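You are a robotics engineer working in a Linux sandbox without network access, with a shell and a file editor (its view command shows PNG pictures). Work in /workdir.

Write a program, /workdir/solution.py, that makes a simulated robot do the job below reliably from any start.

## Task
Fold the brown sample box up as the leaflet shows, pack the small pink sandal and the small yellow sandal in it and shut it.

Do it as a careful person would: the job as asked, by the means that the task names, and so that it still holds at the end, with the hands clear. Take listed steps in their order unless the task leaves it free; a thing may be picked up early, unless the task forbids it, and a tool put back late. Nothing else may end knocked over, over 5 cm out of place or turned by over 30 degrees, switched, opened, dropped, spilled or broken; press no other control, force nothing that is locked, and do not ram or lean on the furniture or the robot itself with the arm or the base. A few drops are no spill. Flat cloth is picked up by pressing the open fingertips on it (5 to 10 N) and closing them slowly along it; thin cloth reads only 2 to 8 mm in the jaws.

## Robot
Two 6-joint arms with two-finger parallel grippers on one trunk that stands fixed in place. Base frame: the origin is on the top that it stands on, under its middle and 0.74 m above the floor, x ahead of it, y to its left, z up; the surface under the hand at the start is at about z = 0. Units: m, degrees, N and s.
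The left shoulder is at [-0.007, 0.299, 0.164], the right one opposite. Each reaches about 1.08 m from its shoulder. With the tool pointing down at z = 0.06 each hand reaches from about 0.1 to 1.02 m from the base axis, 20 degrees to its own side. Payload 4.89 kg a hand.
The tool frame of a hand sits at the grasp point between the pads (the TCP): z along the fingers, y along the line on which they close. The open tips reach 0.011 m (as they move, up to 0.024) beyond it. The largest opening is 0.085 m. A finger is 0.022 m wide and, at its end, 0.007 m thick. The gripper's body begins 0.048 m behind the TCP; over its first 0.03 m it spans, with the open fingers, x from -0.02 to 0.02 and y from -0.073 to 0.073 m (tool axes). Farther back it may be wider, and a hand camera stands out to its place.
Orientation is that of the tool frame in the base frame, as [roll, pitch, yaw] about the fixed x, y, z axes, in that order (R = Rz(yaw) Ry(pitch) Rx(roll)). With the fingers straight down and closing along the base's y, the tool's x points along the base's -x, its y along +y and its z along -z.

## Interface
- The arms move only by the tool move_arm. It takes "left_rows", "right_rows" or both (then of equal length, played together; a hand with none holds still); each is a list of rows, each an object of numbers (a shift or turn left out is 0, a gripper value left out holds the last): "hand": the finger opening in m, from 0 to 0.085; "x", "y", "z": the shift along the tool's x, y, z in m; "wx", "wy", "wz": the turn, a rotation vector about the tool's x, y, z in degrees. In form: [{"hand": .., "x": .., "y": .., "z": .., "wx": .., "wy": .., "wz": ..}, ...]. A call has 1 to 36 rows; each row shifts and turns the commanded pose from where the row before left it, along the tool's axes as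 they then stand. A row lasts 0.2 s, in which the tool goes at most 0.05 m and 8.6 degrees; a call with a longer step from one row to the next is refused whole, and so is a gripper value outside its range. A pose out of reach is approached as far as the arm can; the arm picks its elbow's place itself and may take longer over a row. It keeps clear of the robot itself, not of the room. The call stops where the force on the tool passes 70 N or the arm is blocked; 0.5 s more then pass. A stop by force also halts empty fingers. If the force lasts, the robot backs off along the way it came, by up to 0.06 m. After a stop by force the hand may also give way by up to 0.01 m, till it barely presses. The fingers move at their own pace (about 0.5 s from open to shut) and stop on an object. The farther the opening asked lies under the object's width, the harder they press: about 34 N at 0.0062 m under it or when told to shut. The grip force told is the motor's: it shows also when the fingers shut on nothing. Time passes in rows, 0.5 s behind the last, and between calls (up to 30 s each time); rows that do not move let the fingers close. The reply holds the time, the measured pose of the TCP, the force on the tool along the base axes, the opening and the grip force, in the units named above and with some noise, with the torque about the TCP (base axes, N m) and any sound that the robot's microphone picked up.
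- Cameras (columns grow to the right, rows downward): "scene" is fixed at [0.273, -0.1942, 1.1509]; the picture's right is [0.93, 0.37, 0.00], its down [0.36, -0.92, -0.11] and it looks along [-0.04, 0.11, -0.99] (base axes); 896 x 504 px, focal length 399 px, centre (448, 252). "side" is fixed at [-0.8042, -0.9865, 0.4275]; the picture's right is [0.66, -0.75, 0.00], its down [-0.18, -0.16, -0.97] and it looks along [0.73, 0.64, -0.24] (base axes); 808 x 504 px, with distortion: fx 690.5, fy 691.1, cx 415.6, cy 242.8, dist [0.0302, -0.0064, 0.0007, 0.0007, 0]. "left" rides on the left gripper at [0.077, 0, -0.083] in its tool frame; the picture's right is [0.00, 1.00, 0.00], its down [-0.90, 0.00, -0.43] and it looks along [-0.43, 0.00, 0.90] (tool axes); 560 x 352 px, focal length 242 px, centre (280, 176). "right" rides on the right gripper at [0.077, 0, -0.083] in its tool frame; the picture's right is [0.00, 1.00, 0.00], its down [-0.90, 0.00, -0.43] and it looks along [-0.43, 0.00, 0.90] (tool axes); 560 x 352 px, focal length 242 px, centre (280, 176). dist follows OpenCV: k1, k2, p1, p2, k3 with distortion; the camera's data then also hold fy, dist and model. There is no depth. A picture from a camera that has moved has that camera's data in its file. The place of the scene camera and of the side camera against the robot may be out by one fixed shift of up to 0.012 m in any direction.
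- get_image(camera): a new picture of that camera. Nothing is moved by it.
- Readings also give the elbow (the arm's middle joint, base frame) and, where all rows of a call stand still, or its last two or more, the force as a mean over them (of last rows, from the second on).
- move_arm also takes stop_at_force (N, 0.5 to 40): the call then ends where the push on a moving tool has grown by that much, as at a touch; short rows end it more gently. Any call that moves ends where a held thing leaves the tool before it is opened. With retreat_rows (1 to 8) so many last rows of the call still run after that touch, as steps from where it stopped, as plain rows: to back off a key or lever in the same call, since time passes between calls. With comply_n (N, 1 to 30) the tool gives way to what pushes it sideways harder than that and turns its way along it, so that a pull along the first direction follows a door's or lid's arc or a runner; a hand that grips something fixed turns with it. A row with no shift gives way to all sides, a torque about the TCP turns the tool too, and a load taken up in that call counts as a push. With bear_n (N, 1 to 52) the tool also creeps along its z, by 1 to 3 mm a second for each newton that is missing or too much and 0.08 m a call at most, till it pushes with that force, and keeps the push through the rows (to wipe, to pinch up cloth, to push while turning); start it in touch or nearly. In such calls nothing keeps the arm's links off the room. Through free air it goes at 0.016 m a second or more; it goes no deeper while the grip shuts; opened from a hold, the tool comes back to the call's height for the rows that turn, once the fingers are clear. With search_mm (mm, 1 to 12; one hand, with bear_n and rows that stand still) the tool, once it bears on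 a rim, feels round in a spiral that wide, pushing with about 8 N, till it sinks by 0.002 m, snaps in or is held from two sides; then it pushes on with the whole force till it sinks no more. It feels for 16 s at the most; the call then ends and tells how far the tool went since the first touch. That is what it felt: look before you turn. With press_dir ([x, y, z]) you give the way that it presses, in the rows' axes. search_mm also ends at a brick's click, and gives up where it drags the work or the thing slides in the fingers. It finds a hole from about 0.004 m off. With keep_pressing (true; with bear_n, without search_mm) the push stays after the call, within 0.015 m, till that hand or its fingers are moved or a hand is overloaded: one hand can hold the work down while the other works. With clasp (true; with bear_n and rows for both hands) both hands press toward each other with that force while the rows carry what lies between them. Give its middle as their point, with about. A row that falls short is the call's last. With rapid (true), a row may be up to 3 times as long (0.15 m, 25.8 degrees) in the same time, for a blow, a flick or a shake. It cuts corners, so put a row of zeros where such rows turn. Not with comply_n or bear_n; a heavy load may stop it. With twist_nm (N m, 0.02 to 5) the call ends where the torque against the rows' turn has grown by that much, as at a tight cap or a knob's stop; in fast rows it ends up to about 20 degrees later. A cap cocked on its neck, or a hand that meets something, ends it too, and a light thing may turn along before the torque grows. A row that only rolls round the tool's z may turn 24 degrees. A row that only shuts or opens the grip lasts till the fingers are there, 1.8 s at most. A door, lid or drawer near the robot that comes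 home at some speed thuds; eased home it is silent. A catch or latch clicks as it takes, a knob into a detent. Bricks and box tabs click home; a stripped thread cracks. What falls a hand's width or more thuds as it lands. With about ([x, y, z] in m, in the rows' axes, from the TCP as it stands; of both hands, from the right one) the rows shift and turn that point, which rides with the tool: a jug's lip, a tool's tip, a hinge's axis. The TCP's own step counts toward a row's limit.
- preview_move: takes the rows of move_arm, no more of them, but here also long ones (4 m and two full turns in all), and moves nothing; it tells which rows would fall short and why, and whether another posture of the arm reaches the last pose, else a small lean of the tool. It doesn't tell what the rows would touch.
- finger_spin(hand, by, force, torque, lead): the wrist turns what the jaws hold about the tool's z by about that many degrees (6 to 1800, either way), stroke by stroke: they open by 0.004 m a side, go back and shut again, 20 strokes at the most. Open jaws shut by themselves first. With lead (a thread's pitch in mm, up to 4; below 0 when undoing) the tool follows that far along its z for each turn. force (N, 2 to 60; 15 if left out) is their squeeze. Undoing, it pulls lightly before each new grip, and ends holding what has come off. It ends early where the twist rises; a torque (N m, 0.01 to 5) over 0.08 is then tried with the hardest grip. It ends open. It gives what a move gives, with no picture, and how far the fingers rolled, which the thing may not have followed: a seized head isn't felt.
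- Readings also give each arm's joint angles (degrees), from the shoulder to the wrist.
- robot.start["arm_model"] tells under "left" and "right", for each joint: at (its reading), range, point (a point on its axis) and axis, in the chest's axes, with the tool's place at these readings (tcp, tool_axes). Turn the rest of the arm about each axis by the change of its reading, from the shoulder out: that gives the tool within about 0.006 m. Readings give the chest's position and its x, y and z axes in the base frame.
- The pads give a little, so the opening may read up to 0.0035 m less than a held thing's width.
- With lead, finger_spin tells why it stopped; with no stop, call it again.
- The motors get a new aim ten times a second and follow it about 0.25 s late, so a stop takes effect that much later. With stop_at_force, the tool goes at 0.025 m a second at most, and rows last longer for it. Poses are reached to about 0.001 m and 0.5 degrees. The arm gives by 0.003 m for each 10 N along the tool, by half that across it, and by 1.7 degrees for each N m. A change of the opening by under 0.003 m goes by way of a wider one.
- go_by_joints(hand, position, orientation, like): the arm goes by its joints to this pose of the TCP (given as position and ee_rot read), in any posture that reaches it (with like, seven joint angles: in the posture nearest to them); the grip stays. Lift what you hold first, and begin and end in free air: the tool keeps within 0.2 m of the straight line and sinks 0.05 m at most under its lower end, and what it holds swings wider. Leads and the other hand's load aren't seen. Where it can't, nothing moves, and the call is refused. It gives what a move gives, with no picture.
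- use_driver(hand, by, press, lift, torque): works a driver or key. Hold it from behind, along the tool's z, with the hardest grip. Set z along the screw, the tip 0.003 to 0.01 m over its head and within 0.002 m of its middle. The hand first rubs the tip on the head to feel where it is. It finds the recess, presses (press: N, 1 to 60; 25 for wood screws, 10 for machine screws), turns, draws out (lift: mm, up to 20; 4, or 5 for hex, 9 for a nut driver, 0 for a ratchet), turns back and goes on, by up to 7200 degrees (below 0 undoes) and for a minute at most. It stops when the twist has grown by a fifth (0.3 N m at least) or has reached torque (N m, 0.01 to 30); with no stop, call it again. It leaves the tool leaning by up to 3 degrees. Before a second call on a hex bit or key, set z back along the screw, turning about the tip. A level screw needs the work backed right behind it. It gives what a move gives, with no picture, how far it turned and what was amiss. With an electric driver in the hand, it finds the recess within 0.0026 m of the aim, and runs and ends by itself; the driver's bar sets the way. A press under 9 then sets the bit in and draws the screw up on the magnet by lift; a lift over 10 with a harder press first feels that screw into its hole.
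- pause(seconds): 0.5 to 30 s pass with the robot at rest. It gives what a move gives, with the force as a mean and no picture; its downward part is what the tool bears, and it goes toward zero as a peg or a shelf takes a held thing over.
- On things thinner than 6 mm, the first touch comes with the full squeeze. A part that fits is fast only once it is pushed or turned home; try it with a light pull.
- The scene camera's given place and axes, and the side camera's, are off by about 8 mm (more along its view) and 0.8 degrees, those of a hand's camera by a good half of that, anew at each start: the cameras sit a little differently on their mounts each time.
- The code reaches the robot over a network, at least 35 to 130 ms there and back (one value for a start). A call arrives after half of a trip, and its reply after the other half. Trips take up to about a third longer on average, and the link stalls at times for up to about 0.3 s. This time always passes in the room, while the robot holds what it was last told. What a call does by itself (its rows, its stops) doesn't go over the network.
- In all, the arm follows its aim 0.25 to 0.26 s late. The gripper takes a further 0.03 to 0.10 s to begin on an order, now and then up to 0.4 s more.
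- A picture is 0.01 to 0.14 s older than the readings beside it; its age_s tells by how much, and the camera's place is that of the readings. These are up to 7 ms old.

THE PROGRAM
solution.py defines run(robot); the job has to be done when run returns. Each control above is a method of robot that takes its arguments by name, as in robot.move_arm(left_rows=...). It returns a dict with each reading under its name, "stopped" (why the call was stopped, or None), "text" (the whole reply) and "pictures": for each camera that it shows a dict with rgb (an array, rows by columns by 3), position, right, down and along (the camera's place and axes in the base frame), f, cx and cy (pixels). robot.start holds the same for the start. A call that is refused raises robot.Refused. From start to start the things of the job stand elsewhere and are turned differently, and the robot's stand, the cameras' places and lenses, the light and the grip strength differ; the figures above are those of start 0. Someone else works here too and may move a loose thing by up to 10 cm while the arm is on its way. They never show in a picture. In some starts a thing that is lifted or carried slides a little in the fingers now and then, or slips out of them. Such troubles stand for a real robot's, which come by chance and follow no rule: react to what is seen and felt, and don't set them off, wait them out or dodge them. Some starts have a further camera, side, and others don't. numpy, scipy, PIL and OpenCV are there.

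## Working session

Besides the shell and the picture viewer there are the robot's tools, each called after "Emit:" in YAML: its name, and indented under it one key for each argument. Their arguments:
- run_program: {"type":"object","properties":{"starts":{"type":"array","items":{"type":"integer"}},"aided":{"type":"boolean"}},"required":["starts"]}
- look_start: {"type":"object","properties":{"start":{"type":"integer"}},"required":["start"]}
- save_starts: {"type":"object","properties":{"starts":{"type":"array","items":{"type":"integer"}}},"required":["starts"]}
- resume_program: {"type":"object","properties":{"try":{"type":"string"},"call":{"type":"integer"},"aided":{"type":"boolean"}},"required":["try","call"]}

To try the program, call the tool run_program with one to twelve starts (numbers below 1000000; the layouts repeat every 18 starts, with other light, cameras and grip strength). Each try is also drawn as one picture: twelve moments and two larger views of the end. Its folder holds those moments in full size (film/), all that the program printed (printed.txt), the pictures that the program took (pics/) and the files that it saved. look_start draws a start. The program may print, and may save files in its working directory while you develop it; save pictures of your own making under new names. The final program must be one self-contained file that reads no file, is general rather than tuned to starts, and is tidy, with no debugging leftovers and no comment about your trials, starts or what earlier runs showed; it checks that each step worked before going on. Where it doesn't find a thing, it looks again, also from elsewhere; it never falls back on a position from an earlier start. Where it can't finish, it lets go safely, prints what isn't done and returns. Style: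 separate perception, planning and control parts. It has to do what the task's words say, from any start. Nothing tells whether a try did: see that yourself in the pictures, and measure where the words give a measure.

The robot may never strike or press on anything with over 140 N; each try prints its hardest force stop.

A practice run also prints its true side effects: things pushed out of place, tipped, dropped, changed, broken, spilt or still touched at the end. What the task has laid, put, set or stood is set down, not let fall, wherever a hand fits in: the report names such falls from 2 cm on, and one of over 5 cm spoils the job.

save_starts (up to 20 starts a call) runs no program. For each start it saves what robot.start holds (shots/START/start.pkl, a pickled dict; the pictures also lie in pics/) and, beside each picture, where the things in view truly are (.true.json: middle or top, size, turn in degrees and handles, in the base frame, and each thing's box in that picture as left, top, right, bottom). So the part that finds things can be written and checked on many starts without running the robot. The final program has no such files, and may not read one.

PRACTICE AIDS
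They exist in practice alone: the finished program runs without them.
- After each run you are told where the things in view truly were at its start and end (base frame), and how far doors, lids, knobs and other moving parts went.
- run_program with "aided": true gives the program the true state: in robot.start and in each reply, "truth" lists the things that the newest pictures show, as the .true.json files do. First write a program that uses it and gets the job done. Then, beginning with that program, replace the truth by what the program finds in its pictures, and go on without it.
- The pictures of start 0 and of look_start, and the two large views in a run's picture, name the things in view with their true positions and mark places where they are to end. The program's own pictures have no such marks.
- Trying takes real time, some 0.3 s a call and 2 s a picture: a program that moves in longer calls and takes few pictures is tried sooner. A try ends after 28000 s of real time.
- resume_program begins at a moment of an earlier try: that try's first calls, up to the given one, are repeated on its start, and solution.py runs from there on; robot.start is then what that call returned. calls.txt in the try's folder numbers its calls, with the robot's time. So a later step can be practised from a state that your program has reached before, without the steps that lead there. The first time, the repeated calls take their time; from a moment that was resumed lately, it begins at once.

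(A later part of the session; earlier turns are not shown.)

```bash
cd /workdir; wc -l src/*.py; cat src/c_plan.py
```

```text
    85 src/a_base.py
    92 src/a_things.py
   330 src/a_vision.py
   147 src/b_kin.py
   243 src/c_plan.py
   108 src/d_view.py
   244 src/e_fold.py
    76 src/f_pack.py
   149 src/i_ctrl.py
   553 src/j_job.py
    83 src/z_dev.py
  2110 total

# ----------------------------------------------------------------------------------------------
# Planning: the room, the box and free paths
# ----------------------------------------------------------------------------------------------

FRINGE = 0.025
RESTS = {"left": [(vec(0.3, 0.3, 0.3), pointing_down(180), 0.0)],
         "right": [(vec(0.36, -0.42, 0.3), pointing_down(180), 0.0), (vec(-0.225, -0.64, 0.35), pointing_down(38), 0.0)]}


def panel_edges(box, angles):
    """The two ends of each panel's edges, and which of these edges are raised."""
    corners = [(slab[::2] + slab[1::2]) / 2 @ axes.T + origin for slab, axes, origin in zip(SLABS, *panel_frames(box, angles))]
    ends = np.concatenate([np.stack([ring, np.roll(ring, -1, 0)], 1) for ring in corners])
    return ends, ends[..., 2].mean(1) > 0.011


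def sandal_parts(sandal):
    return [(sandal.at(-0.048, 0), sandal.at(0, 0), 0.02), (sandal.at(0.02, 0, 0.003), sandal.at(0.042, 0, 0.003), 0.027)]


class Room:
    """What there is to keep clear of: heaps and loose things, the box's raised panels, and what lies beyond the work area."""

    def __init__(self, heaps=(), loose=(), walls=(), floor=0.075):
        self.things, self.walls, self.floor = [*heaps, *loose], list(walls), floor
        self.fringed = [*((*heap[:2], heap[2] + FRINGE) for heap in heaps), *loose]

    def margin(self, postures, walls=False):
        ends, radii = postures.part(FOREARM_LINK)
        x, y, z = np.moveaxis(ends, -1, 0)
        beyond = np.maximum((0.7 * z - np.maximum(x - 0.49, -0.72 - y)) / 1.22, z - 0.27)
        margins = [postures.own_margin(), (beyond.min(-1) - radii).min(-1)]
        if self.things:
            margins.append(capsule_gap((ends, radii), capsules(self.things)))
        if walls and self.walls:
            margins += [capsule_gap(postures.part(1, HAND_LINK), capsules(self.walls)) - 0.025,
                        capsule_gap(postures.part(HAND_LINK), capsules(self.walls))]
        return np.min(margins, 0)

    def scores(self, postures, costs, walls=False):
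        """The least margin along each path, less its cost; a jump of the wrist counts as a failure."""
        jumps = (np.abs(np.diff(postures.q, axis=-2)) > 120).any((-1, -2))
        return np.where(jumps, -1.0, np.minimum(self.margin(postures, walls).min(-1), 0.03)) - costs

    def crowding(self, boxes, angles):
        """For each of the box's places, how deep its raised edges and its flat ones get into other things."""
        ends, up = panel_edges(Place(0, 0, 0), angles)
        ends = np.array([ends @ box.axes.T + box.origin for box in boxes])[:, :, None]
        raised_gaps = capsule_gap((ends[:, up], vec(0.006)), capsules(self.fringed + POLE + FOOTINGS))
        flat_gaps = capsule_gap((ends[:, ~up], vec(0.0)), capsules(self.fringed)) if self.things else np.zeros((len(boxes), 0))
        return -raised_gaps.min(1, initial=0.0), -flat_gaps.min(1, initial=0.0)


def free_path(start, goal, margins):
    """Joint angles from start to goal along which none of margins(q) gets worse than at the ends."""
    least = margins(np.array([start, goal])).min(0, initial=0.0) - 0.002

    def reach(a, b):
        shares = steps(0, 1, 2.5 / max(2.5, np.abs(b - a).max()))
        blocked = (margins(a + (b - a) * shares[:, None]) < least).any(1)
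        return np.argmax(blocked) / len(shares) if blocked.any() else 1.0

    if reach(start, goal) == 1.0:
        return [start, goal]
    rng = np.random.default_rng(1)
    low = np.maximum(np.minimum(start, goal) - vec(35, 35, 45, 45, 30, 40), JOINT_RANGE[:, 0])
    high = np.minimum(np.maximum(start, goal) + vec(35, 35, 45, 45, 30, 40), JOINT_RANGE[:, 1])
    low[4], high[4] = max(low[4], 20), min(high[4], 160)
    weight = vec(1, 1, 1, 0.5, 0.5, 0.2)
    trees = [([start], [-1]), ([goal], [-1])]

    def grow(tree, target):
        near = int(np.argmin(np.abs((np.array(tree[0]) - target) * weight).sum(1)))
        share = reach(tree[0][near], target)
        if share > 0:
            tree[0].append(tree[0][near] + (target - tree[0][near]) * (share if share == 1.0 else 0.8 * share))
            tree[1].append(near)
        return share

    def branch(tree):
        nodes, i = [], len(tree[0]) - 1
        while i >= 0:
            nodes.append(tree[0][i])
            i = tree[1][i]
        return nodes

    for count in range(400):
        first, second = trees[count % 2], trees[1 - count % 2]
        if grow(first, rng.uniform(low, high)) > 0 and grow(second, first[0][-1]) == 1.0:
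            path = branch(trees[0])[::-1] + branch(trees[1])[1:]
            for _ in range(40):
                if len(path) < 3:
                    break
                i = int(rng.integers(len(path) - 2))
                j = int(rng.integers(i + 1, len(path) - 1))
                a = path[i] + (path[i + 1] - path[i]) * rng.uniform() ** 2
                b = path[j + 1] + (path[j] - path[j + 1]) * rng.uniform() ** 2
                if reach(path[i], path[j + 1]) == 1.0:
                    path = path[:i + 1] + path[j + 1:]
                elif reach(a, b) == 1.0:
                    path = path[:i + 1] + [a, b] + path[j + 1:]
            return path
    return None


def plan_travel(room, hand, start, goal, other, load=0.0):
    """Tool poses that lead through free air from start to goal, or None; load tells how far a held thing stands out."""
    opening, other = max(start[2], goal[2]), Postures.along(OTHER[hand], [other])
    ends = Postures.along(hand, [(*end[:2], opening) for end in (start, goal)])
    lowest = min(room.floor + load / 2, ends.lowest(HAND_LINK).min())

    def margins(q):
        postures = Postures(hand, q, opening)
        spare = [room.margin(postures, True), postures.margin_to(other) - 0.012, postures.lowest(HAND_LINK) - lowest]
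        if load:
            held = np.repeat(postures.positions[:, None, None], 2, 2)
            spare.append(capsule_gap((held, vec(load)), capsules(POLE + FOOTINGS + room.walls)))
        return np.column_stack(spare)

    if not ends.reached.all() or ends.margin_to(other)[0, 1] < -0.006:
        return None
    corners = free_path(*ends.q[0], margins)
    if corners is None:
        return None
    path, last = [], start
    joints = np.array([a + (b - a) * share for a, b in zip(corners, corners[1:])
                       for share in steps(0, 1, 1 / max(1.0, np.abs(b - a).max()))])
    dense = [(position, axes, goal[2]) for position, axes in zip(*forward_kinematics(hand, joints)[:2])]
    for here, ahead in zip(dense, dense[1:]):
        if np.linalg.norm(ahead[0] - last[0]) > 0.047 or np.trace(last[1].T @ ahead[1]) < 1 + 2 * cosd(8.2):
            path.append(here)
            last = here
    return path + [goal]


def free_rests(room, hand):
    return [pose for pose in RESTS[hand] if room.margin(Postures.along(hand, [pose]), True).min() > 0]


def plan_legs(room, aims, goals, load=0.0):
    """The travels (hand, path) that bring both hands to their goals; one may first have to make way."""
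    orders = [[(hand, goals[hand]), (OTHER[hand], goals[OTHER[hand]])] for hand in HANDS[::-1]]
    orders += [[(hand, rest), (OTHER[hand], goals[OTHER[hand]]), (hand, goals[hand])]
               for hand in HANDS for rest in free_rests(room, hand)]
    for order in orders:
        now, legs = dict(aims), []
        for hand, goal in order:
            if not alike(now[hand], goal):
                legs.append((hand, plan_travel(room, hand, now[hand], goal, now[OTHER[hand]], load)))
                now[hand] = goal
                if legs[-1][1] is None:
                    break
        else:
            return legs
    return None


def alike(first, second):
    return np.linalg.norm(first[0] - second[0]) < 0.012 and np.trace(first[1].T @ second[1]) > 1 + 2 * cosd(5)


def tip_pose(tip, axes, opening=0.0):
    """The tool pose that has the middle between the fingertips at tip."""
    return tip - tip_reach(opening) * axes[:, 2], axes, opening


def opened(pose, opening):
    return pose[0], pose[1], opening


def backed(pose, distance):
    return pose[0] - distance * pose[1][:, 2], pose[1], pose[2]


def raised(pose, height):
    return pose[0] + height * UP, pose[1], pose[2]


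LEANING = [(lean, pointing_down(yaw, lean, toward)) for lean in (0, 17, 34)
           for toward in (range(0, 360, 45) if lean else (0,)) for yaw in range(0, 360, 45)]
TIPS, HOVER = vec(0.011, 0.007, 0), 0.08
HOPELESS, FAIR, AMPLE = -0.005, 0.0, 0.016


def touching(spot, normal, axes):
    """The pose in which the closed fingertips touch a surface at the spot."""
    return tip_pose(spot + axes @ (TIPS * np.clip(20 * normal @ axes, -1, 1)), axes)


def pins(spots, cost=0.0):
    """The ways (cost, pose) to press the fingertips down on one of the spots."""
    return [(cost + lean * 1e-4, touching(spot, UP, axes)) for spot in spots for lean, axes in LEANING]


def usable_holds(room, hand, holds):
    """Those of the holds that the hand can take: their numbers, postures (on the card and over it) and scores."""
    costs, poses = zip(*holds)
    postures = Postures.along(hand, *[(pose, backed(pose, HOVER), raised(pose, 0.012)) for pose in poses])
    scores = np.minimum(room.scores(postures[:, :1], vec(*costs)), room.scores(postures[:, 1:], vec(*costs), True))
    kept = np.flatnonzero(scores > HOPELESS)
    return kept, postures[kept, 0], postures[kept, 1], scores[kept]


def plan_pair(room, options, hands=HANDS, shunned=()):
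    """The best of the options (cost, path, holds, detail): one hand follows the path while the other takes a hold.

    Returns its score, and the working hand with the numbers of the option and of the hold."""
    options, best, usable = list(options), (HOPELESS, None), {}
    postures = {hand: Postures.along(hand, *[option[1] for option in options]) for hand in hands}
    ranked = sorted(((own - 0.01 * ((hand, i) in shunned), hand, i) for hand in hands
                     for i, own in enumerate(room.scores(postures[hand], vec(*[option[0] for option in options])))), reverse=True)
    for own, hand, i in ranked:
        if own <= best[0] or best[0] >= AMPLE:
            break
        holds = options[i][2]
        if (hand, id(holds)) not in usable:
            usable[hand, id(holds)] = usable_holds(room, OTHER[hand], holds)
        numbers, pressing, hovering, margins = usable[hand, id(holds)]
        if len(numbers):
            margins = np.min([margins, pressing.margin_to(postures[hand][i]), hovering.margin_to(postures[hand][i, :1])], 0)
            if margins.max() > best[0]:
                best = (min(own, margins.max()), (hand, i, numbers[np.argmax(margins)]))
    return best


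def plan_alone(room, options, stands, walls=False):
    """The best of the options (cost, path) for one hand; stands tells, for each hand that may work, where the other may stand.

    Returns its score, and the working hand with the option's number and the other hand's pose."""
    options, best = list(options), (HOPELESS, None)
    for hand, others in stands.items():
        postures = Postures.along(hand, *[path for _, path in options])
        costs = vec(*[cost for cost, _ in options])
        own = room.scores(postures, costs, walls)
        kept = np.flatnonzero(own > best[0])
        for rank, other in enumerate(others if len(kept) else ()):
            apart = postures[kept].margin_to(Postures.along(OTHER[hand], [other])).min(-1)
            margins = np.minimum(own[kept], apart + 0.01 - costs[kept]) - 0.003 * rank - (apart < 0)
            if margins.max() > best[0]:
                best = (margins.max(), (hand, kept[np.argmax(margins)], other))
    return best
```

```bash
cd /workdir; cat src/i_ctrl.py; cat src/f_pack.py
```

```text
# ----------------------------------------------------------------------------------------------
# Control: the arms
# ----------------------------------------------------------------------------------------------

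OUT_OF_REACH = "out of reach"


class Arms:
    """Moves the hands along tool poses (position, axes, opening) and keeps track of their aims."""

    def __init__(self, robot):
        self.robot, self.reading = robot, robot.start
        self.aim = {hand: (*self.pose(hand), min(0.085, max(0.0, self.width(hand)))) for hand in HANDS}

    def pose(self, hand):
        return (vec(*self.reading[hand + "_position"]),
                Rotation.from_euler("xyz", self.reading[hand + "_ee_rot"], degrees=True).as_matrix())

    def force(self, hand):
        return vec(*self.reading[hand + "_contact_force"])

    def width(self, hand):
        return self.reading[hand + "_gripper_width"]

    def astray(self, hand, way):
        slack = 0.006 + 0.0005 * np.linalg.norm(self.force(hand)) + 0.02 * way
        return np.linalg.norm(self.pose(hand)[0] - self.aim[hand][0]) > slack

    @staticmethod
    def between(start, path, step, swing):
        """The path cut into rows."""
        rows = []
        for pose in path:
            twist = Rotation.from_matrix(start[1].T @ pose[1]).as_rotvec()
            count = max(1, math.ceil(np.linalg.norm(pose[0] - start[0]) / step - 1e-9),
                        math.ceil(math.degrees(np.linalg.norm(twist)) / swing - 1e-9))
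            rows += [(start[0] + (pose[0] - start[0]) * i / count,
                      start[1] @ Rotation.from_rotvec(twist * i / count).as_matrix(), pose[2])
                     for i in range(1, count + 1)]
            start = pose
        return rows

    def send(self, hand, poses, **options):
        rows, (position, axes, opening) = [], self.aim[hand]
        for pose in poses:
            change = (*(axes.T @ (pose[0] - position)), *Rotation.from_matrix(axes.T @ pose[1]).as_rotvec(degrees=True))
            rows.append(dict(zip(("x", "y", "z", "wx", "wy", "wz"), map(float, change))))
            if abs(pose[2] - opening) > 1e-6:
                rows[-1]["hand"] = float(pose[2])
            position, axes, opening = pose
        self.reading = self.robot.move_arm(**{hand + "_rows": rows}, **options)
        way = np.linalg.norm(poses[-1][0] - self.aim[hand][0])
        self.aim[hand] = poses[-1]
        stopped, done = self.reading["stopped"], len(poses)
        if stopped:
            self.aim[OTHER[hand]] = (*self.pose(OTHER[hand]), self.aim[OTHER[hand]][2])
            row = re.search(r"row (\d+)", stopped)
            done = min(done, int(row.group(1))) if row else done
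        elif OUT_OF_REACH in self.reading["text"]:
            stopped = OUT_OF_REACH
        if stopped or self.astray(hand, way):
            self.aim[hand] = (*self.pose(hand), poses[done - 1][2])
            stopped = stopped or "fell short"
        return stopped, done

    def move(self, hand, *path, step=0.04, swing=7.5, settle=0, **options):
        """Follows the path; returns why it ended early, or None. A card's edge that leaves the pads is no stop."""
        rows, hold = self.between(self.aim[hand], path, step, swing), self.aim[OTHER[hand]]
        rows += [rows[-1]] * settle
        for _ in range(len(rows) // 36 + 12):
            stopped, done = self.send(hand, rows[:36], **options)
            if stopped and "held thing" not in stopped:
                return stopped
            if stopped:
                self.send(OTHER[hand], [hold])
            rows = self.between(self.aim[hand], rows[done - 1:], step, swing) if stopped else rows[done:]
            if not rows:
                return None
        return "stopped again and again"

    def must(self, hand, *path, **options):
        stopped = self.move(hand, *path, **options)
        if stopped:
            raise Failed(f"the {hand} hand was stopped ({stopped})")

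    def push(self, hand, direction, force, shifts):
        """Pushes that way with a steady force while the hand makes the shifts."""
        position, axes, opening = self.aim[hand]
        self.send(hand, [(position + shift, axes, opening) for shift in shifts],
                  bear_n=force, press_dir=[float(part) for part in direction @ axes])
        position, axes = self.pose(hand)
        self.aim[hand] = (position + 0.0004 * force * direction * (not self.reading["stopped"]), axes, opening)

    def settle(self, hand, pose):
        """Goes to a pose in free air and takes the place it reads there as its aim."""
        self.must(hand, pose, settle=2)
        self.aim[hand] = (*self.pose(hand), pose[2])

    def grip(self, hand, opening, settle=2):
        self.move(hand, (*self.aim[hand][:2], opening), settle=settle)
        return self.width(hand)

    def reach(self, room, goals, load=0.0):
        """Brings the hands through free air to their goals."""
        legs = plan_legs(room, self.aim, {**self.aim, **goals}, load)
        if legs is None:
            raise Failed("no free path for the hands")
        for hand, path in legs:
            self.must(hand, *path, step=0.048, swing=8.3, settle=1)
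            self.aim[hand] = (*self.pose(hand), path[-1][2])

    def stands(self, room, hands=HANDS):
        """For each of the hands, where the other one may stand meanwhile."""
        return {hand: [self.aim[OTHER[hand]], *free_rests(room, OTHER[hand])] for hand in hands}

    def bear_down(self, hand, pose, force):
        depth = force / 4500
        for _ in range(4):
            self.must(hand, raised(pose, -depth), step=0.005)
            if self.force(hand)[2] > force - 4:
                return
            depth += (force - self.force(hand)[2]) / 2800
        raise Failed("the card isn't felt under the fingertips")

    def pin(self, hand, pose, force):
        self.must(hand, backed(raised(pose, 0.004), 0.04), raised(pose, 0.004))
        self.bear_down(hand, pose, force)

    def unpin(self, hand, pose):
        self.must(hand, raised(pose, 0.002), raised(pose, 0.012), backed(raised(pose, 0.012), HOVER - 0.012))

    def let_go(self):
        """Lets go of the card and takes the hands up."""
        for hand in sorted(HANDS, key=lambda hand: -self.pose(hand)[0][2]):
            low = self.aim[hand] = (*self.pose(hand), self.aim[hand][2])
            if low[0][2] > 0.13 and self.width(hand) < low[2] + 0.0015:
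                continue
            rise = [raised(low, 0.01), raised(low, max(0.03, 0.15 - low[0][2]))]
            if self.width(hand) < 0.0012:
                self.move(hand, *rise)
                continue
            for opening in (np.clip(self.width(hand) + 0.008, 0.055, 0.085), 0.085):
                self.move(hand, (*low[:2], self.aim[hand][2]), step=0.02)
                self.grip(hand, opening, 3)
                self.move(hand, *[opened(pose, opening) for pose in rise], step=0.02)
                if opening == 0.085 or self.grip(hand, 0.0, 3) < 0.0012:
                    break


# ----------------------------------------------------------------------------------------------
# Planning: the sandals
# ----------------------------------------------------------------------------------------------

SANDAL_REACH = 0.09
PARTS = {"straps": (0.022, 0.052), "heel": (-0.037, 0.038)}
Grip = collections.namedtuple("Grip", "part flip lean tilt")
GRIPS = [Grip(part, flip, lean, tilt) for part in PARTS for flip in (0, 180) for lean in (0, 17, -17, 34, -34, 50, -50)
         for tilt in (0, 9, -9, 18, -18) if part == "straps" or not tilt]


def sandal_path(sandal, grip, ground=0.0):
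    """Open jaws over a part of the sandal, then round it; the wrist leans along the sandal and tilts across it."""
    along, width = PARTS[grip.part]
    axes = turn(sandal.v, grip.lean) @ turn(sandal.u, grip.tilt) @ pointing_down(sandal.angle + grip.flip)
    height = ground + 0.003 + 0.011 * abs(sind(grip.lean)) + 0.033 * abs(sind(grip.tilt))
    grasp = sandal.at(along, 0, height) - tip_reach(width) * axes[:, 2], axes, width + 0.014
    return [raised(grasp, 0.125), grasp]


def grip_cost(grip, barred):
    return abs(grip.lean) * 2e-4 + abs(grip.tilt) * 7e-4 + 0.025 * (grip.part == "heel") + 0.05 * (grip.part == barred)


def plan_transfer(room, sandal, goals, grips, stands, barred=None):
    """The best way to take a sandal to one of the goals (cost, place, ground): score, and hand, grip, goal and the other hand's pose."""
    best = (-1.0, None)
    for hand, others in stands.items():
        postures = Postures.along(hand, *[sandal_path(sandal, grip) for grip in grips])
        margins = room.scores(postures, 0.0, True)
        ranked = sorted(((min(margin, 0.008) - grip_cost(grip, barred), i) for i, (margin, grip) in enumerate(zip(margins, grips))
                         if margin > HOPELESS), reverse=True)
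        for own, i in ranked[:8]:
            if own > best[0]:
                clear = [other for other in others if postures[i].margin_to(Postures.along(OTHER[hand], [other])).min() > 0]
                score, choice = plan_alone(room, [(cost, sandal_path(place, grips[i], ground)) for cost, place, ground in goals],
                                           {hand: clear}, True)
                if choice and own + min(0.0, score - 0.008) > best[0]:
                    best = (own + min(0.0, score - 0.008), (hand, grips[i], goals[choice[1]], choice[2]))
    return best


def room_beside(sandal, boxes):
    """The gap between a sandal and the blank, over the box's places."""
    points = np.array([sandal.at(u, v) for u, v in SOLE[::2]])
    return min(off_blank(box, points).min() for box in boxes)


def parking_goals(room, boxes, overlap):
    """Free places that are out of the box's way and that an upright hand reaches; they may overlap the heaps' fringe that much."""
    places = [Place(x, y, angle) for x in np.arange(0.045, 0.34, 0.015) for y in np.arange(0.05, 0.28, 0.01) for angle in range(0, 360, 30)]
    ends = np.array([capsules(sandal_parts(place))[0] for place in places])
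    gaps = np.min([capsule_gap((ends, vec(0.022, 0.034)), capsules(parts)) + slack
                   for parts, slack in ((room.things + POLE + FOOTINGS, 0.0), (room.fringed + POLE, overlap))], 0)
    spare = [(min(gap, room_beside(place, boxes) - 0.02, 0.02), place) for gap, place in zip(gaps, places) if gap > 0]
    spare = [(gap, place) for gap, place in spare if gap > 0]
    if not spare:
        return []
    reach = np.max([room.scores(Postures.along("left", *[sandal_path(place, Grip("straps", flip, 0, 0)) for _, place in spare]), 0.0)
                    for flip in (0, 180)], 0)
    goals = [(0.004 - 0.2 * gap + 0.3 * np.clip(0.008 - margin, 0, 0.015), place, 0.0) for (gap, place), margin in zip(spare, reach)]
    return [min(alike_goals, key=lambda goal: goal[0]) for angle in range(0, 360, 30) for half in (True, False)
            if (alike_goals := [goal for goal in goals if goal[1].angle == wrap(angle) and (goal[1].origin[0] < 0.16) == half])]


def packing_goals(box, others):
    """The places side by side in the box that no other sandal takes."""
    goals = [(0.0, Place(*box.at(u, -0.002)[:2], box.angle + swing), CARD) for u in (-0.033, 0.033) for swing in (90, -90)]
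    return [goal for goal in goals if not any(goal[1].near(other, 0.05, 181) for other in others)]


def lies_in(box, sandal):
    u, v, _ = box.local(np.array([sandal.at(u, v) for u, v in SOLE])).T
    return (np.abs(u) < HALF_U).all() and (np.abs(v + 0.002) < HALF_V - 0.002).all()
```

```bash
cd /workdir; sed -n 1,290p src/j_job.py
```

```text
# ----------------------------------------------------------------------------------------------
# Control: the folds
# ----------------------------------------------------------------------------------------------

def brush(arms, hand, hold, path):
    arms.pin(OTHER[hand], hold, 20)
    arms.must(hand, raised(path[0], 0.01))
    arms.must(hand, *path, step=0.01)
    arms.must(hand, raised(path[0], 0.01), raised(path[0], HOVER), step=0.02)
    arms.unpin(OTHER[hand], hold)


def prise_edge(arms, hand, stroke):
    """Pushes on a flat panel's edge and takes it along upward, so that it stays ajar."""
    radius, depth = stroke.crease.reach + 0.006, 0.0025
    arms.settle(hand, stroke.start)
    for _ in range(3):
        if arms.move(hand, stroke.at(radius + FINGER, -depth, RAKE), step=0.004):
            return
        if arms.force(hand)[2] > 5:
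            break
        depth += (8 - arms.force(hand)[2]) / 3500
    ground = arms.pose(hand)[0][2]
    radius -= 0.008
    for _ in range(6):
        if arms.move(hand, stroke.at(radius + FINGER, -depth, RAKE), step=0.004) or arms.pose(hand)[0][2] > ground + 0.0018:
            return
        felt = arms.force(hand) @ stroke.crease.out
        if felt > 10:
            break
        radius -= min(0.0035, (13 - felt) / 2000)
    arms.move(hand, *stroke.prise(radius, depth))


def raise_panel(arms, hand, hold, stroke, angle):
    """Prises a panel ajar if it is flat, then takes it with the fingers' backs till it stands."""
    holder, ajar = OTHER[hand], angle > 12
    for _ in range(6):
        if not ajar:
            prise_edge(arms, hand, stroke)
        arms.must(hand, raised(stroke.start, max(arms.aim[hand][0][2] - stroke.start[0][2], 0.0)), stroke.start, step=0.02)
        if arms.move(hand, stroke.pose(15), *stroke.arc(15, 85, 7), settle=3) == OUT_OF_REACH:
            break
        ajar = arms.force(hand)[2] > 8
        if not ajar and (angle > 40 or arms.force(hand) @ stroke.crease.out > 1.2):
            return
        if arms.force(holder)[2] < 25:
            arms.bear_down(holder, hold, 40)
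        if not ajar:
            arms.must(hand, raised(stroke.start, 0.04))
    raise Failed("the fingertips don't catch the panel's edge")


def fold_over(arms, hand, hold, stroke, angle, last):
    """Folds a panel far enough over that it springs back to where it belongs."""
    arms.pin(OTHER[hand], hold, 40)
    raise_panel(arms, hand, hold, stroke, angle)
    arms.must(hand, *stroke.arc(85, last - 25, 7), *stroke.arc(last - 25, last, 4), settle=3)
    arms.must(hand, *stroke.arc(last, 50, 12), raised(stroke.pose(50), 0.07))
    arms.unpin(OTHER[hand], hold)


def pinch(arms, hand, what):
    if not 0.0012 < arms.grip(hand, 0.0, 3) < 0.007:
        raise Failed(f"the jaws missed {what}")


def twist_ear(arms, hand, hold, path, dwell):
    """Turns an ear far enough in that it springs back to where it belongs; tells whether it stayed in the jaws."""
    arms.pin(OTHER[hand], hold, 30)
    arms.must(hand, opened(path[0], 0.035))
    pinch(arms, hand, "the ear")
    arms.must(hand, *path[1:], swing=8.4, settle=dwell)
    kept, clear = arms.width(hand) > 0.0012, opened(path[-4], 0.035)
    arms.must(hand, *path[-2:-5:-1], swing=8.4)
    arms.must(hand, clear, clear, clear, backed(clear, 0.06))
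    arms.unpin(OTHER[hand], hold)
    return kept


def roll_front(arms, hand, hold, stroke, angle):
    """Rolls the front wall over the ears and keeps it in the jaws."""
    arms.pin(OTHER[hand], hold, 40)
    if angle > 70:
        arms.must(hand, *stroke.catch_limp(), step=0.014)
    else:
        raise_panel(arms, hand, hold, stroke, angle)
        arms.must(hand, *stroke.arc(85, 176, 5), *stroke.catch(), step=0.008)
    arms.must(hand, *stroke.roll(), step=0.006)
    if not 0.006 < arms.grip(hand, 0.004, 3) < 0.034:
        raise Failed("the front wall isn't between the jaws")
    arms.unpin(OTHER[hand], hold)


def press_tabs(arms, hand, rim, tabs):
    """Presses on the front wall till its tabs click home, and stays on it lightly; tells how many did."""
    clicks = 0
    arms.must(hand, raised(rim, 0.004))
    for depth in np.arange(0.004, 0.028, 0.003):
        stopped = arms.move(hand, raised(rim, -depth), step=0.004)
        clicks += arms.reading["text"].count("click")
        if stopped or clicks >= tabs or arms.force(hand)[2] > 58:
            break
    arms.must(hand, (arms.pose(hand)[0] - 0.003 * UP, *rim[1:]))
    return clicks


def lift_lid(arms, hand, hold, path):
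    arms.pin(OTHER[hand], hold, 35)
    arms.must(hand, opened(path[0], 0.04))
    pinch(arms, hand, "the lid's wing")
    arms.must(hand, *path[1:], settle=23)
    clear = opened(path[6], 0.04)
    arms.must(hand, *path[-2:5:-1])
    arms.must(hand, clear, clear, clear, backed(clear, 0.06))
    arms.unpin(OTHER[hand], hold)


def push_lid(arms, hand, hold, path):
    arms.pin(OTHER[hand], hold, 25)
    arms.must(hand, *path[:-7])
    arms.must(hand, *path[-7:-3], step=0.01)
    arms.must(hand, *path[-3:], step=0.01)
    arms.unpin(OTHER[hand], hold)


def tuck_flap(arms, hand, box, along, shove):
    """The hand that straddles the lid presses it home while the other guides the flap in."""
    axes, (over, start, middle, end) = arms.aim[hand][1], shove
    arms.must(OTHER[hand], start)
    arms.must(OTHER[hand], middle, end, step=0.006)
    arms.must(hand, straddle(box, along, axes, 11), step=0.003)
    arms.must(OTHER[hand], raised(start, 0.003), over)
    arms.must(hand, straddle(box, along, axes, -3), step=0.003, settle=3)
    position, _, opening = arms.aim[hand]
    clear = (position - 0.006 * box.v + 0.004 * UP, axes, opening)
    arms.must(hand, clear, raised(clear, 0.1))


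# ----------------------------------------------------------------------------------------------
# Control: the job
# ----------------------------------------------------------------------------------------------

TRIES = 5
SHUT = {"back": 89.0, "lid": 92.0, "flap": 88.0}


def chosen(scored, what):
    if scored[1] is None:
        raise Failed(f"no room to {what}")
    return scored[1]


class Job:
    """What is known of the box, the sandals and the table, and the steps of the work."""

    def __init__(self, robot):
        self.robot, self.arms = robot, Arms(robot)
        self.mounts, self.heaps = np.zeros(MOUNT_DOUBT.shape), None
        self.box, self.angles, self.clicks = None, dict(FLAT), 0
        self.sandals, self.packed = {}, {}
        self.guesses, self.tried, self.barred = [{}], [], None

    def room(self, box=None, without=None, lid=None, sunk=0.0):
        """The room with the box at that place, without a sandal, with the lid's sweep between two angles, and with lower heaps."""
        if self.heaps is None:
            return Room(floor=0.17)
        box, swing = box or self.box, self.angles["back"] + self.angles["lid"]
        ends, up = panel_edges(box, self.angles)
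        lid = lid or (swing > 12 and (swing - 7, swing + 7))
        sandals = [sandal for colour, sandal in self.sandals.items() if colour != without] + (self.contents(box) if without else [])
        return Room([(foot - sunk * UP, top - sunk * UP, radius) for foot, top, radius in self.heaps],
                    [part for sandal in sandals for part in sandal_parts(sandal)],
                    [(*edge, CARD / 2) for edge in ends[up]] + (lid_sweep(box, *lid) if lid else []))

    def contents(self, box):
        """Where the packed sandals lie, with the box at that place."""
        return [Place(*box.at(*sandal.origin)[:2], box.angle + sandal.angle) for sandal in self.packed.values()]

    def views(self, *cameras):
        return [View(name, self.robot.get_image(camera=name)["pictures"][name], self.mounts) for name in cameras]

    def hover(self, options, what, hands=HANDS):
        """Brings a hand to the start of the best option, with the other out of its way; returns that hand and the option's number."""
        room = self.room()
        hand, number, other = chosen(plan_alone(room, options, self.arms.stands(room, hands)), what)
        self.arms.reach(room, {hand: options[number][1][0], OTHER[hand]: other})
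        return hand, number

    def peer(self, target, distance, yaw, hands=HANDS):
        """Takes a hand's camera to where it sees the target; returns its view."""
        room, options = self.room(), list(viewpoints(target, distance, yaw))
        options = [(cost, path) for cost, path in options if room.margin(Postures.along(hands[0], path), True).min() > 0] or options
        return self.views(self.hover(options, "look", hands)[0])[0]

    def look_round(self, target):
        """Views of the target from several sides, by all cameras."""
        views = []
        for hand in HANDS[::-1]:
            self.arms.reach(self.room(), {OTHER[hand]: RESTS[OTHER[hand]][-1]})
            views += [self.peer(target, distance, yaw, (hand,)) for distance, yaw in ((0.36, 180), (0.3, -90), (0.27, 0))]
            views += self.views("scene")
        return views

    def survey(self):
        """Finds the box, the cameras' mounts, the sandals and the free part of the table."""
        self.mounts[:] = 0
        views = self.views(*CAMERAS)
        views += self.look_round(search_box(views, FLAT, *WORK_AREA, range(0, 360, 4)).at(0.02, 0.02))
        fit = Fit(views, search_box(views[3:], FLAT, *WORK_AREA, range(0, 360, 4)), FLAT, calibrate=True)
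        if not fit.sound:
            raise Failed("the flat box isn't seen")
        self.box = fit.box
        views += [self.peer(vec(0.16, 0.14, 0), 0.34, 0, ("left",)), *self.views("scene")]
        self.spot_sandals(views[-2:])
        self.heaps = find_heaps(views, self.box, self.sandals.values())

    def spot_sandals(self, views):
        """Notes where the sandals lie, if their straps aren't where they were."""
        for colour in set(COLOURS) - set(self.packed):
            known = self.sandals.get(colour)
            seen = known if known and shows_sandal(views, colour, known) else search_sandal(views, colour, *WORK_AREA)
            if seen and not (known and np.linalg.norm(seen.at(0.03, 0) - known.at(0.03, 0)) < 0.012):
                self.sandals[colour] = seen

    def find_sandal(self, colour):
        """Looks for a sandal near its last place, then all over the work area."""
        targets = [self.sandals[colour].origin] if colour in self.sandals else []
        targets += [vec(0.16, 0.14, 0), self.box.origin, vec(0.3, 0.05, 0), vec(0.08, 0.1, 0), vec(0.3, -0.3, 0)]
        for count, target in enumerate(targets):
            sandal = search_sandal([self.peer(target, 0.34, 90 * count), *self.views("scene")], colour, *WORK_AREA)
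            if sandal:
                self.sandals[colour] = sandal
                return
        raise Failed(f"the {colour} sandal isn't seen")

    def look(self):
        """Finds the box and its creases' angles again, from other viewpoints too if need be."""
        views = self.views(*CAMERAS)
        self.spot_sandals(views)
        for yaw in (180, -90, 0, 90, None):
            fit = track_box(views, self.box, self.angles, self.guesses)
            if fit.sound:
                self.box, self.angles, self.guesses = fit.box, fit.angles, [{}]
                return
            if yaw is not None:
                views = [*views[-2:], self.peer(fit.box.origin, 0.42, yaw), *self.views("scene")]
        raise Failed("the box isn't seen")

    def look_again(self):
        """Looks just before the hands touch the box."""
        before, aims = self.box, dict(self.arms.aim)
        self.look()
        if not self.box.near(before, 0.012, 4):
            raise Failed("the box isn't where it was")
        self.arms.reach(self.room(), aims)

    def persist(self, what, done, action, tries=TRIES):
        """Does a step till it is seen to be done."""
        self.tried, unsure = [], False
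        for left in range(tries, -1, -1):
            try:
                if unsure:
                    self.look()
                    unsure = False
                if done():
                    return
                if left:
                    action()
            except (Failed, self.robot.Refused) as trouble:
                print(f"Trouble with the step '{what}': {trouble}")
                self.arms.let_go()
                unsure = self.heaps is not None
        raise Failed(what)

    def drag(self, goal):
        options = list(drag_paths(self.box, goal, drag_load(self.box, self.heaps)))
        hand, number = self.hover(options, "slide the blank")
        self.look_again()
        _, start, end = options[number][1]
        self.arms.pin(hand, start, 14)
        shift = end[0] - start[0]
        shares = steps(0, 1, 1 / min(30, max(1, np.linalg.norm(shift) / 0.005)))
        self.arms.push(hand, -UP, 14, [share * shift for share in (*shares, 1, 1)])
        self.box = goal
        self.arms.settle(hand, raised(self.arms.aim[hand], 0.12))
        self.look()

    def overlap(self, boxes):
```

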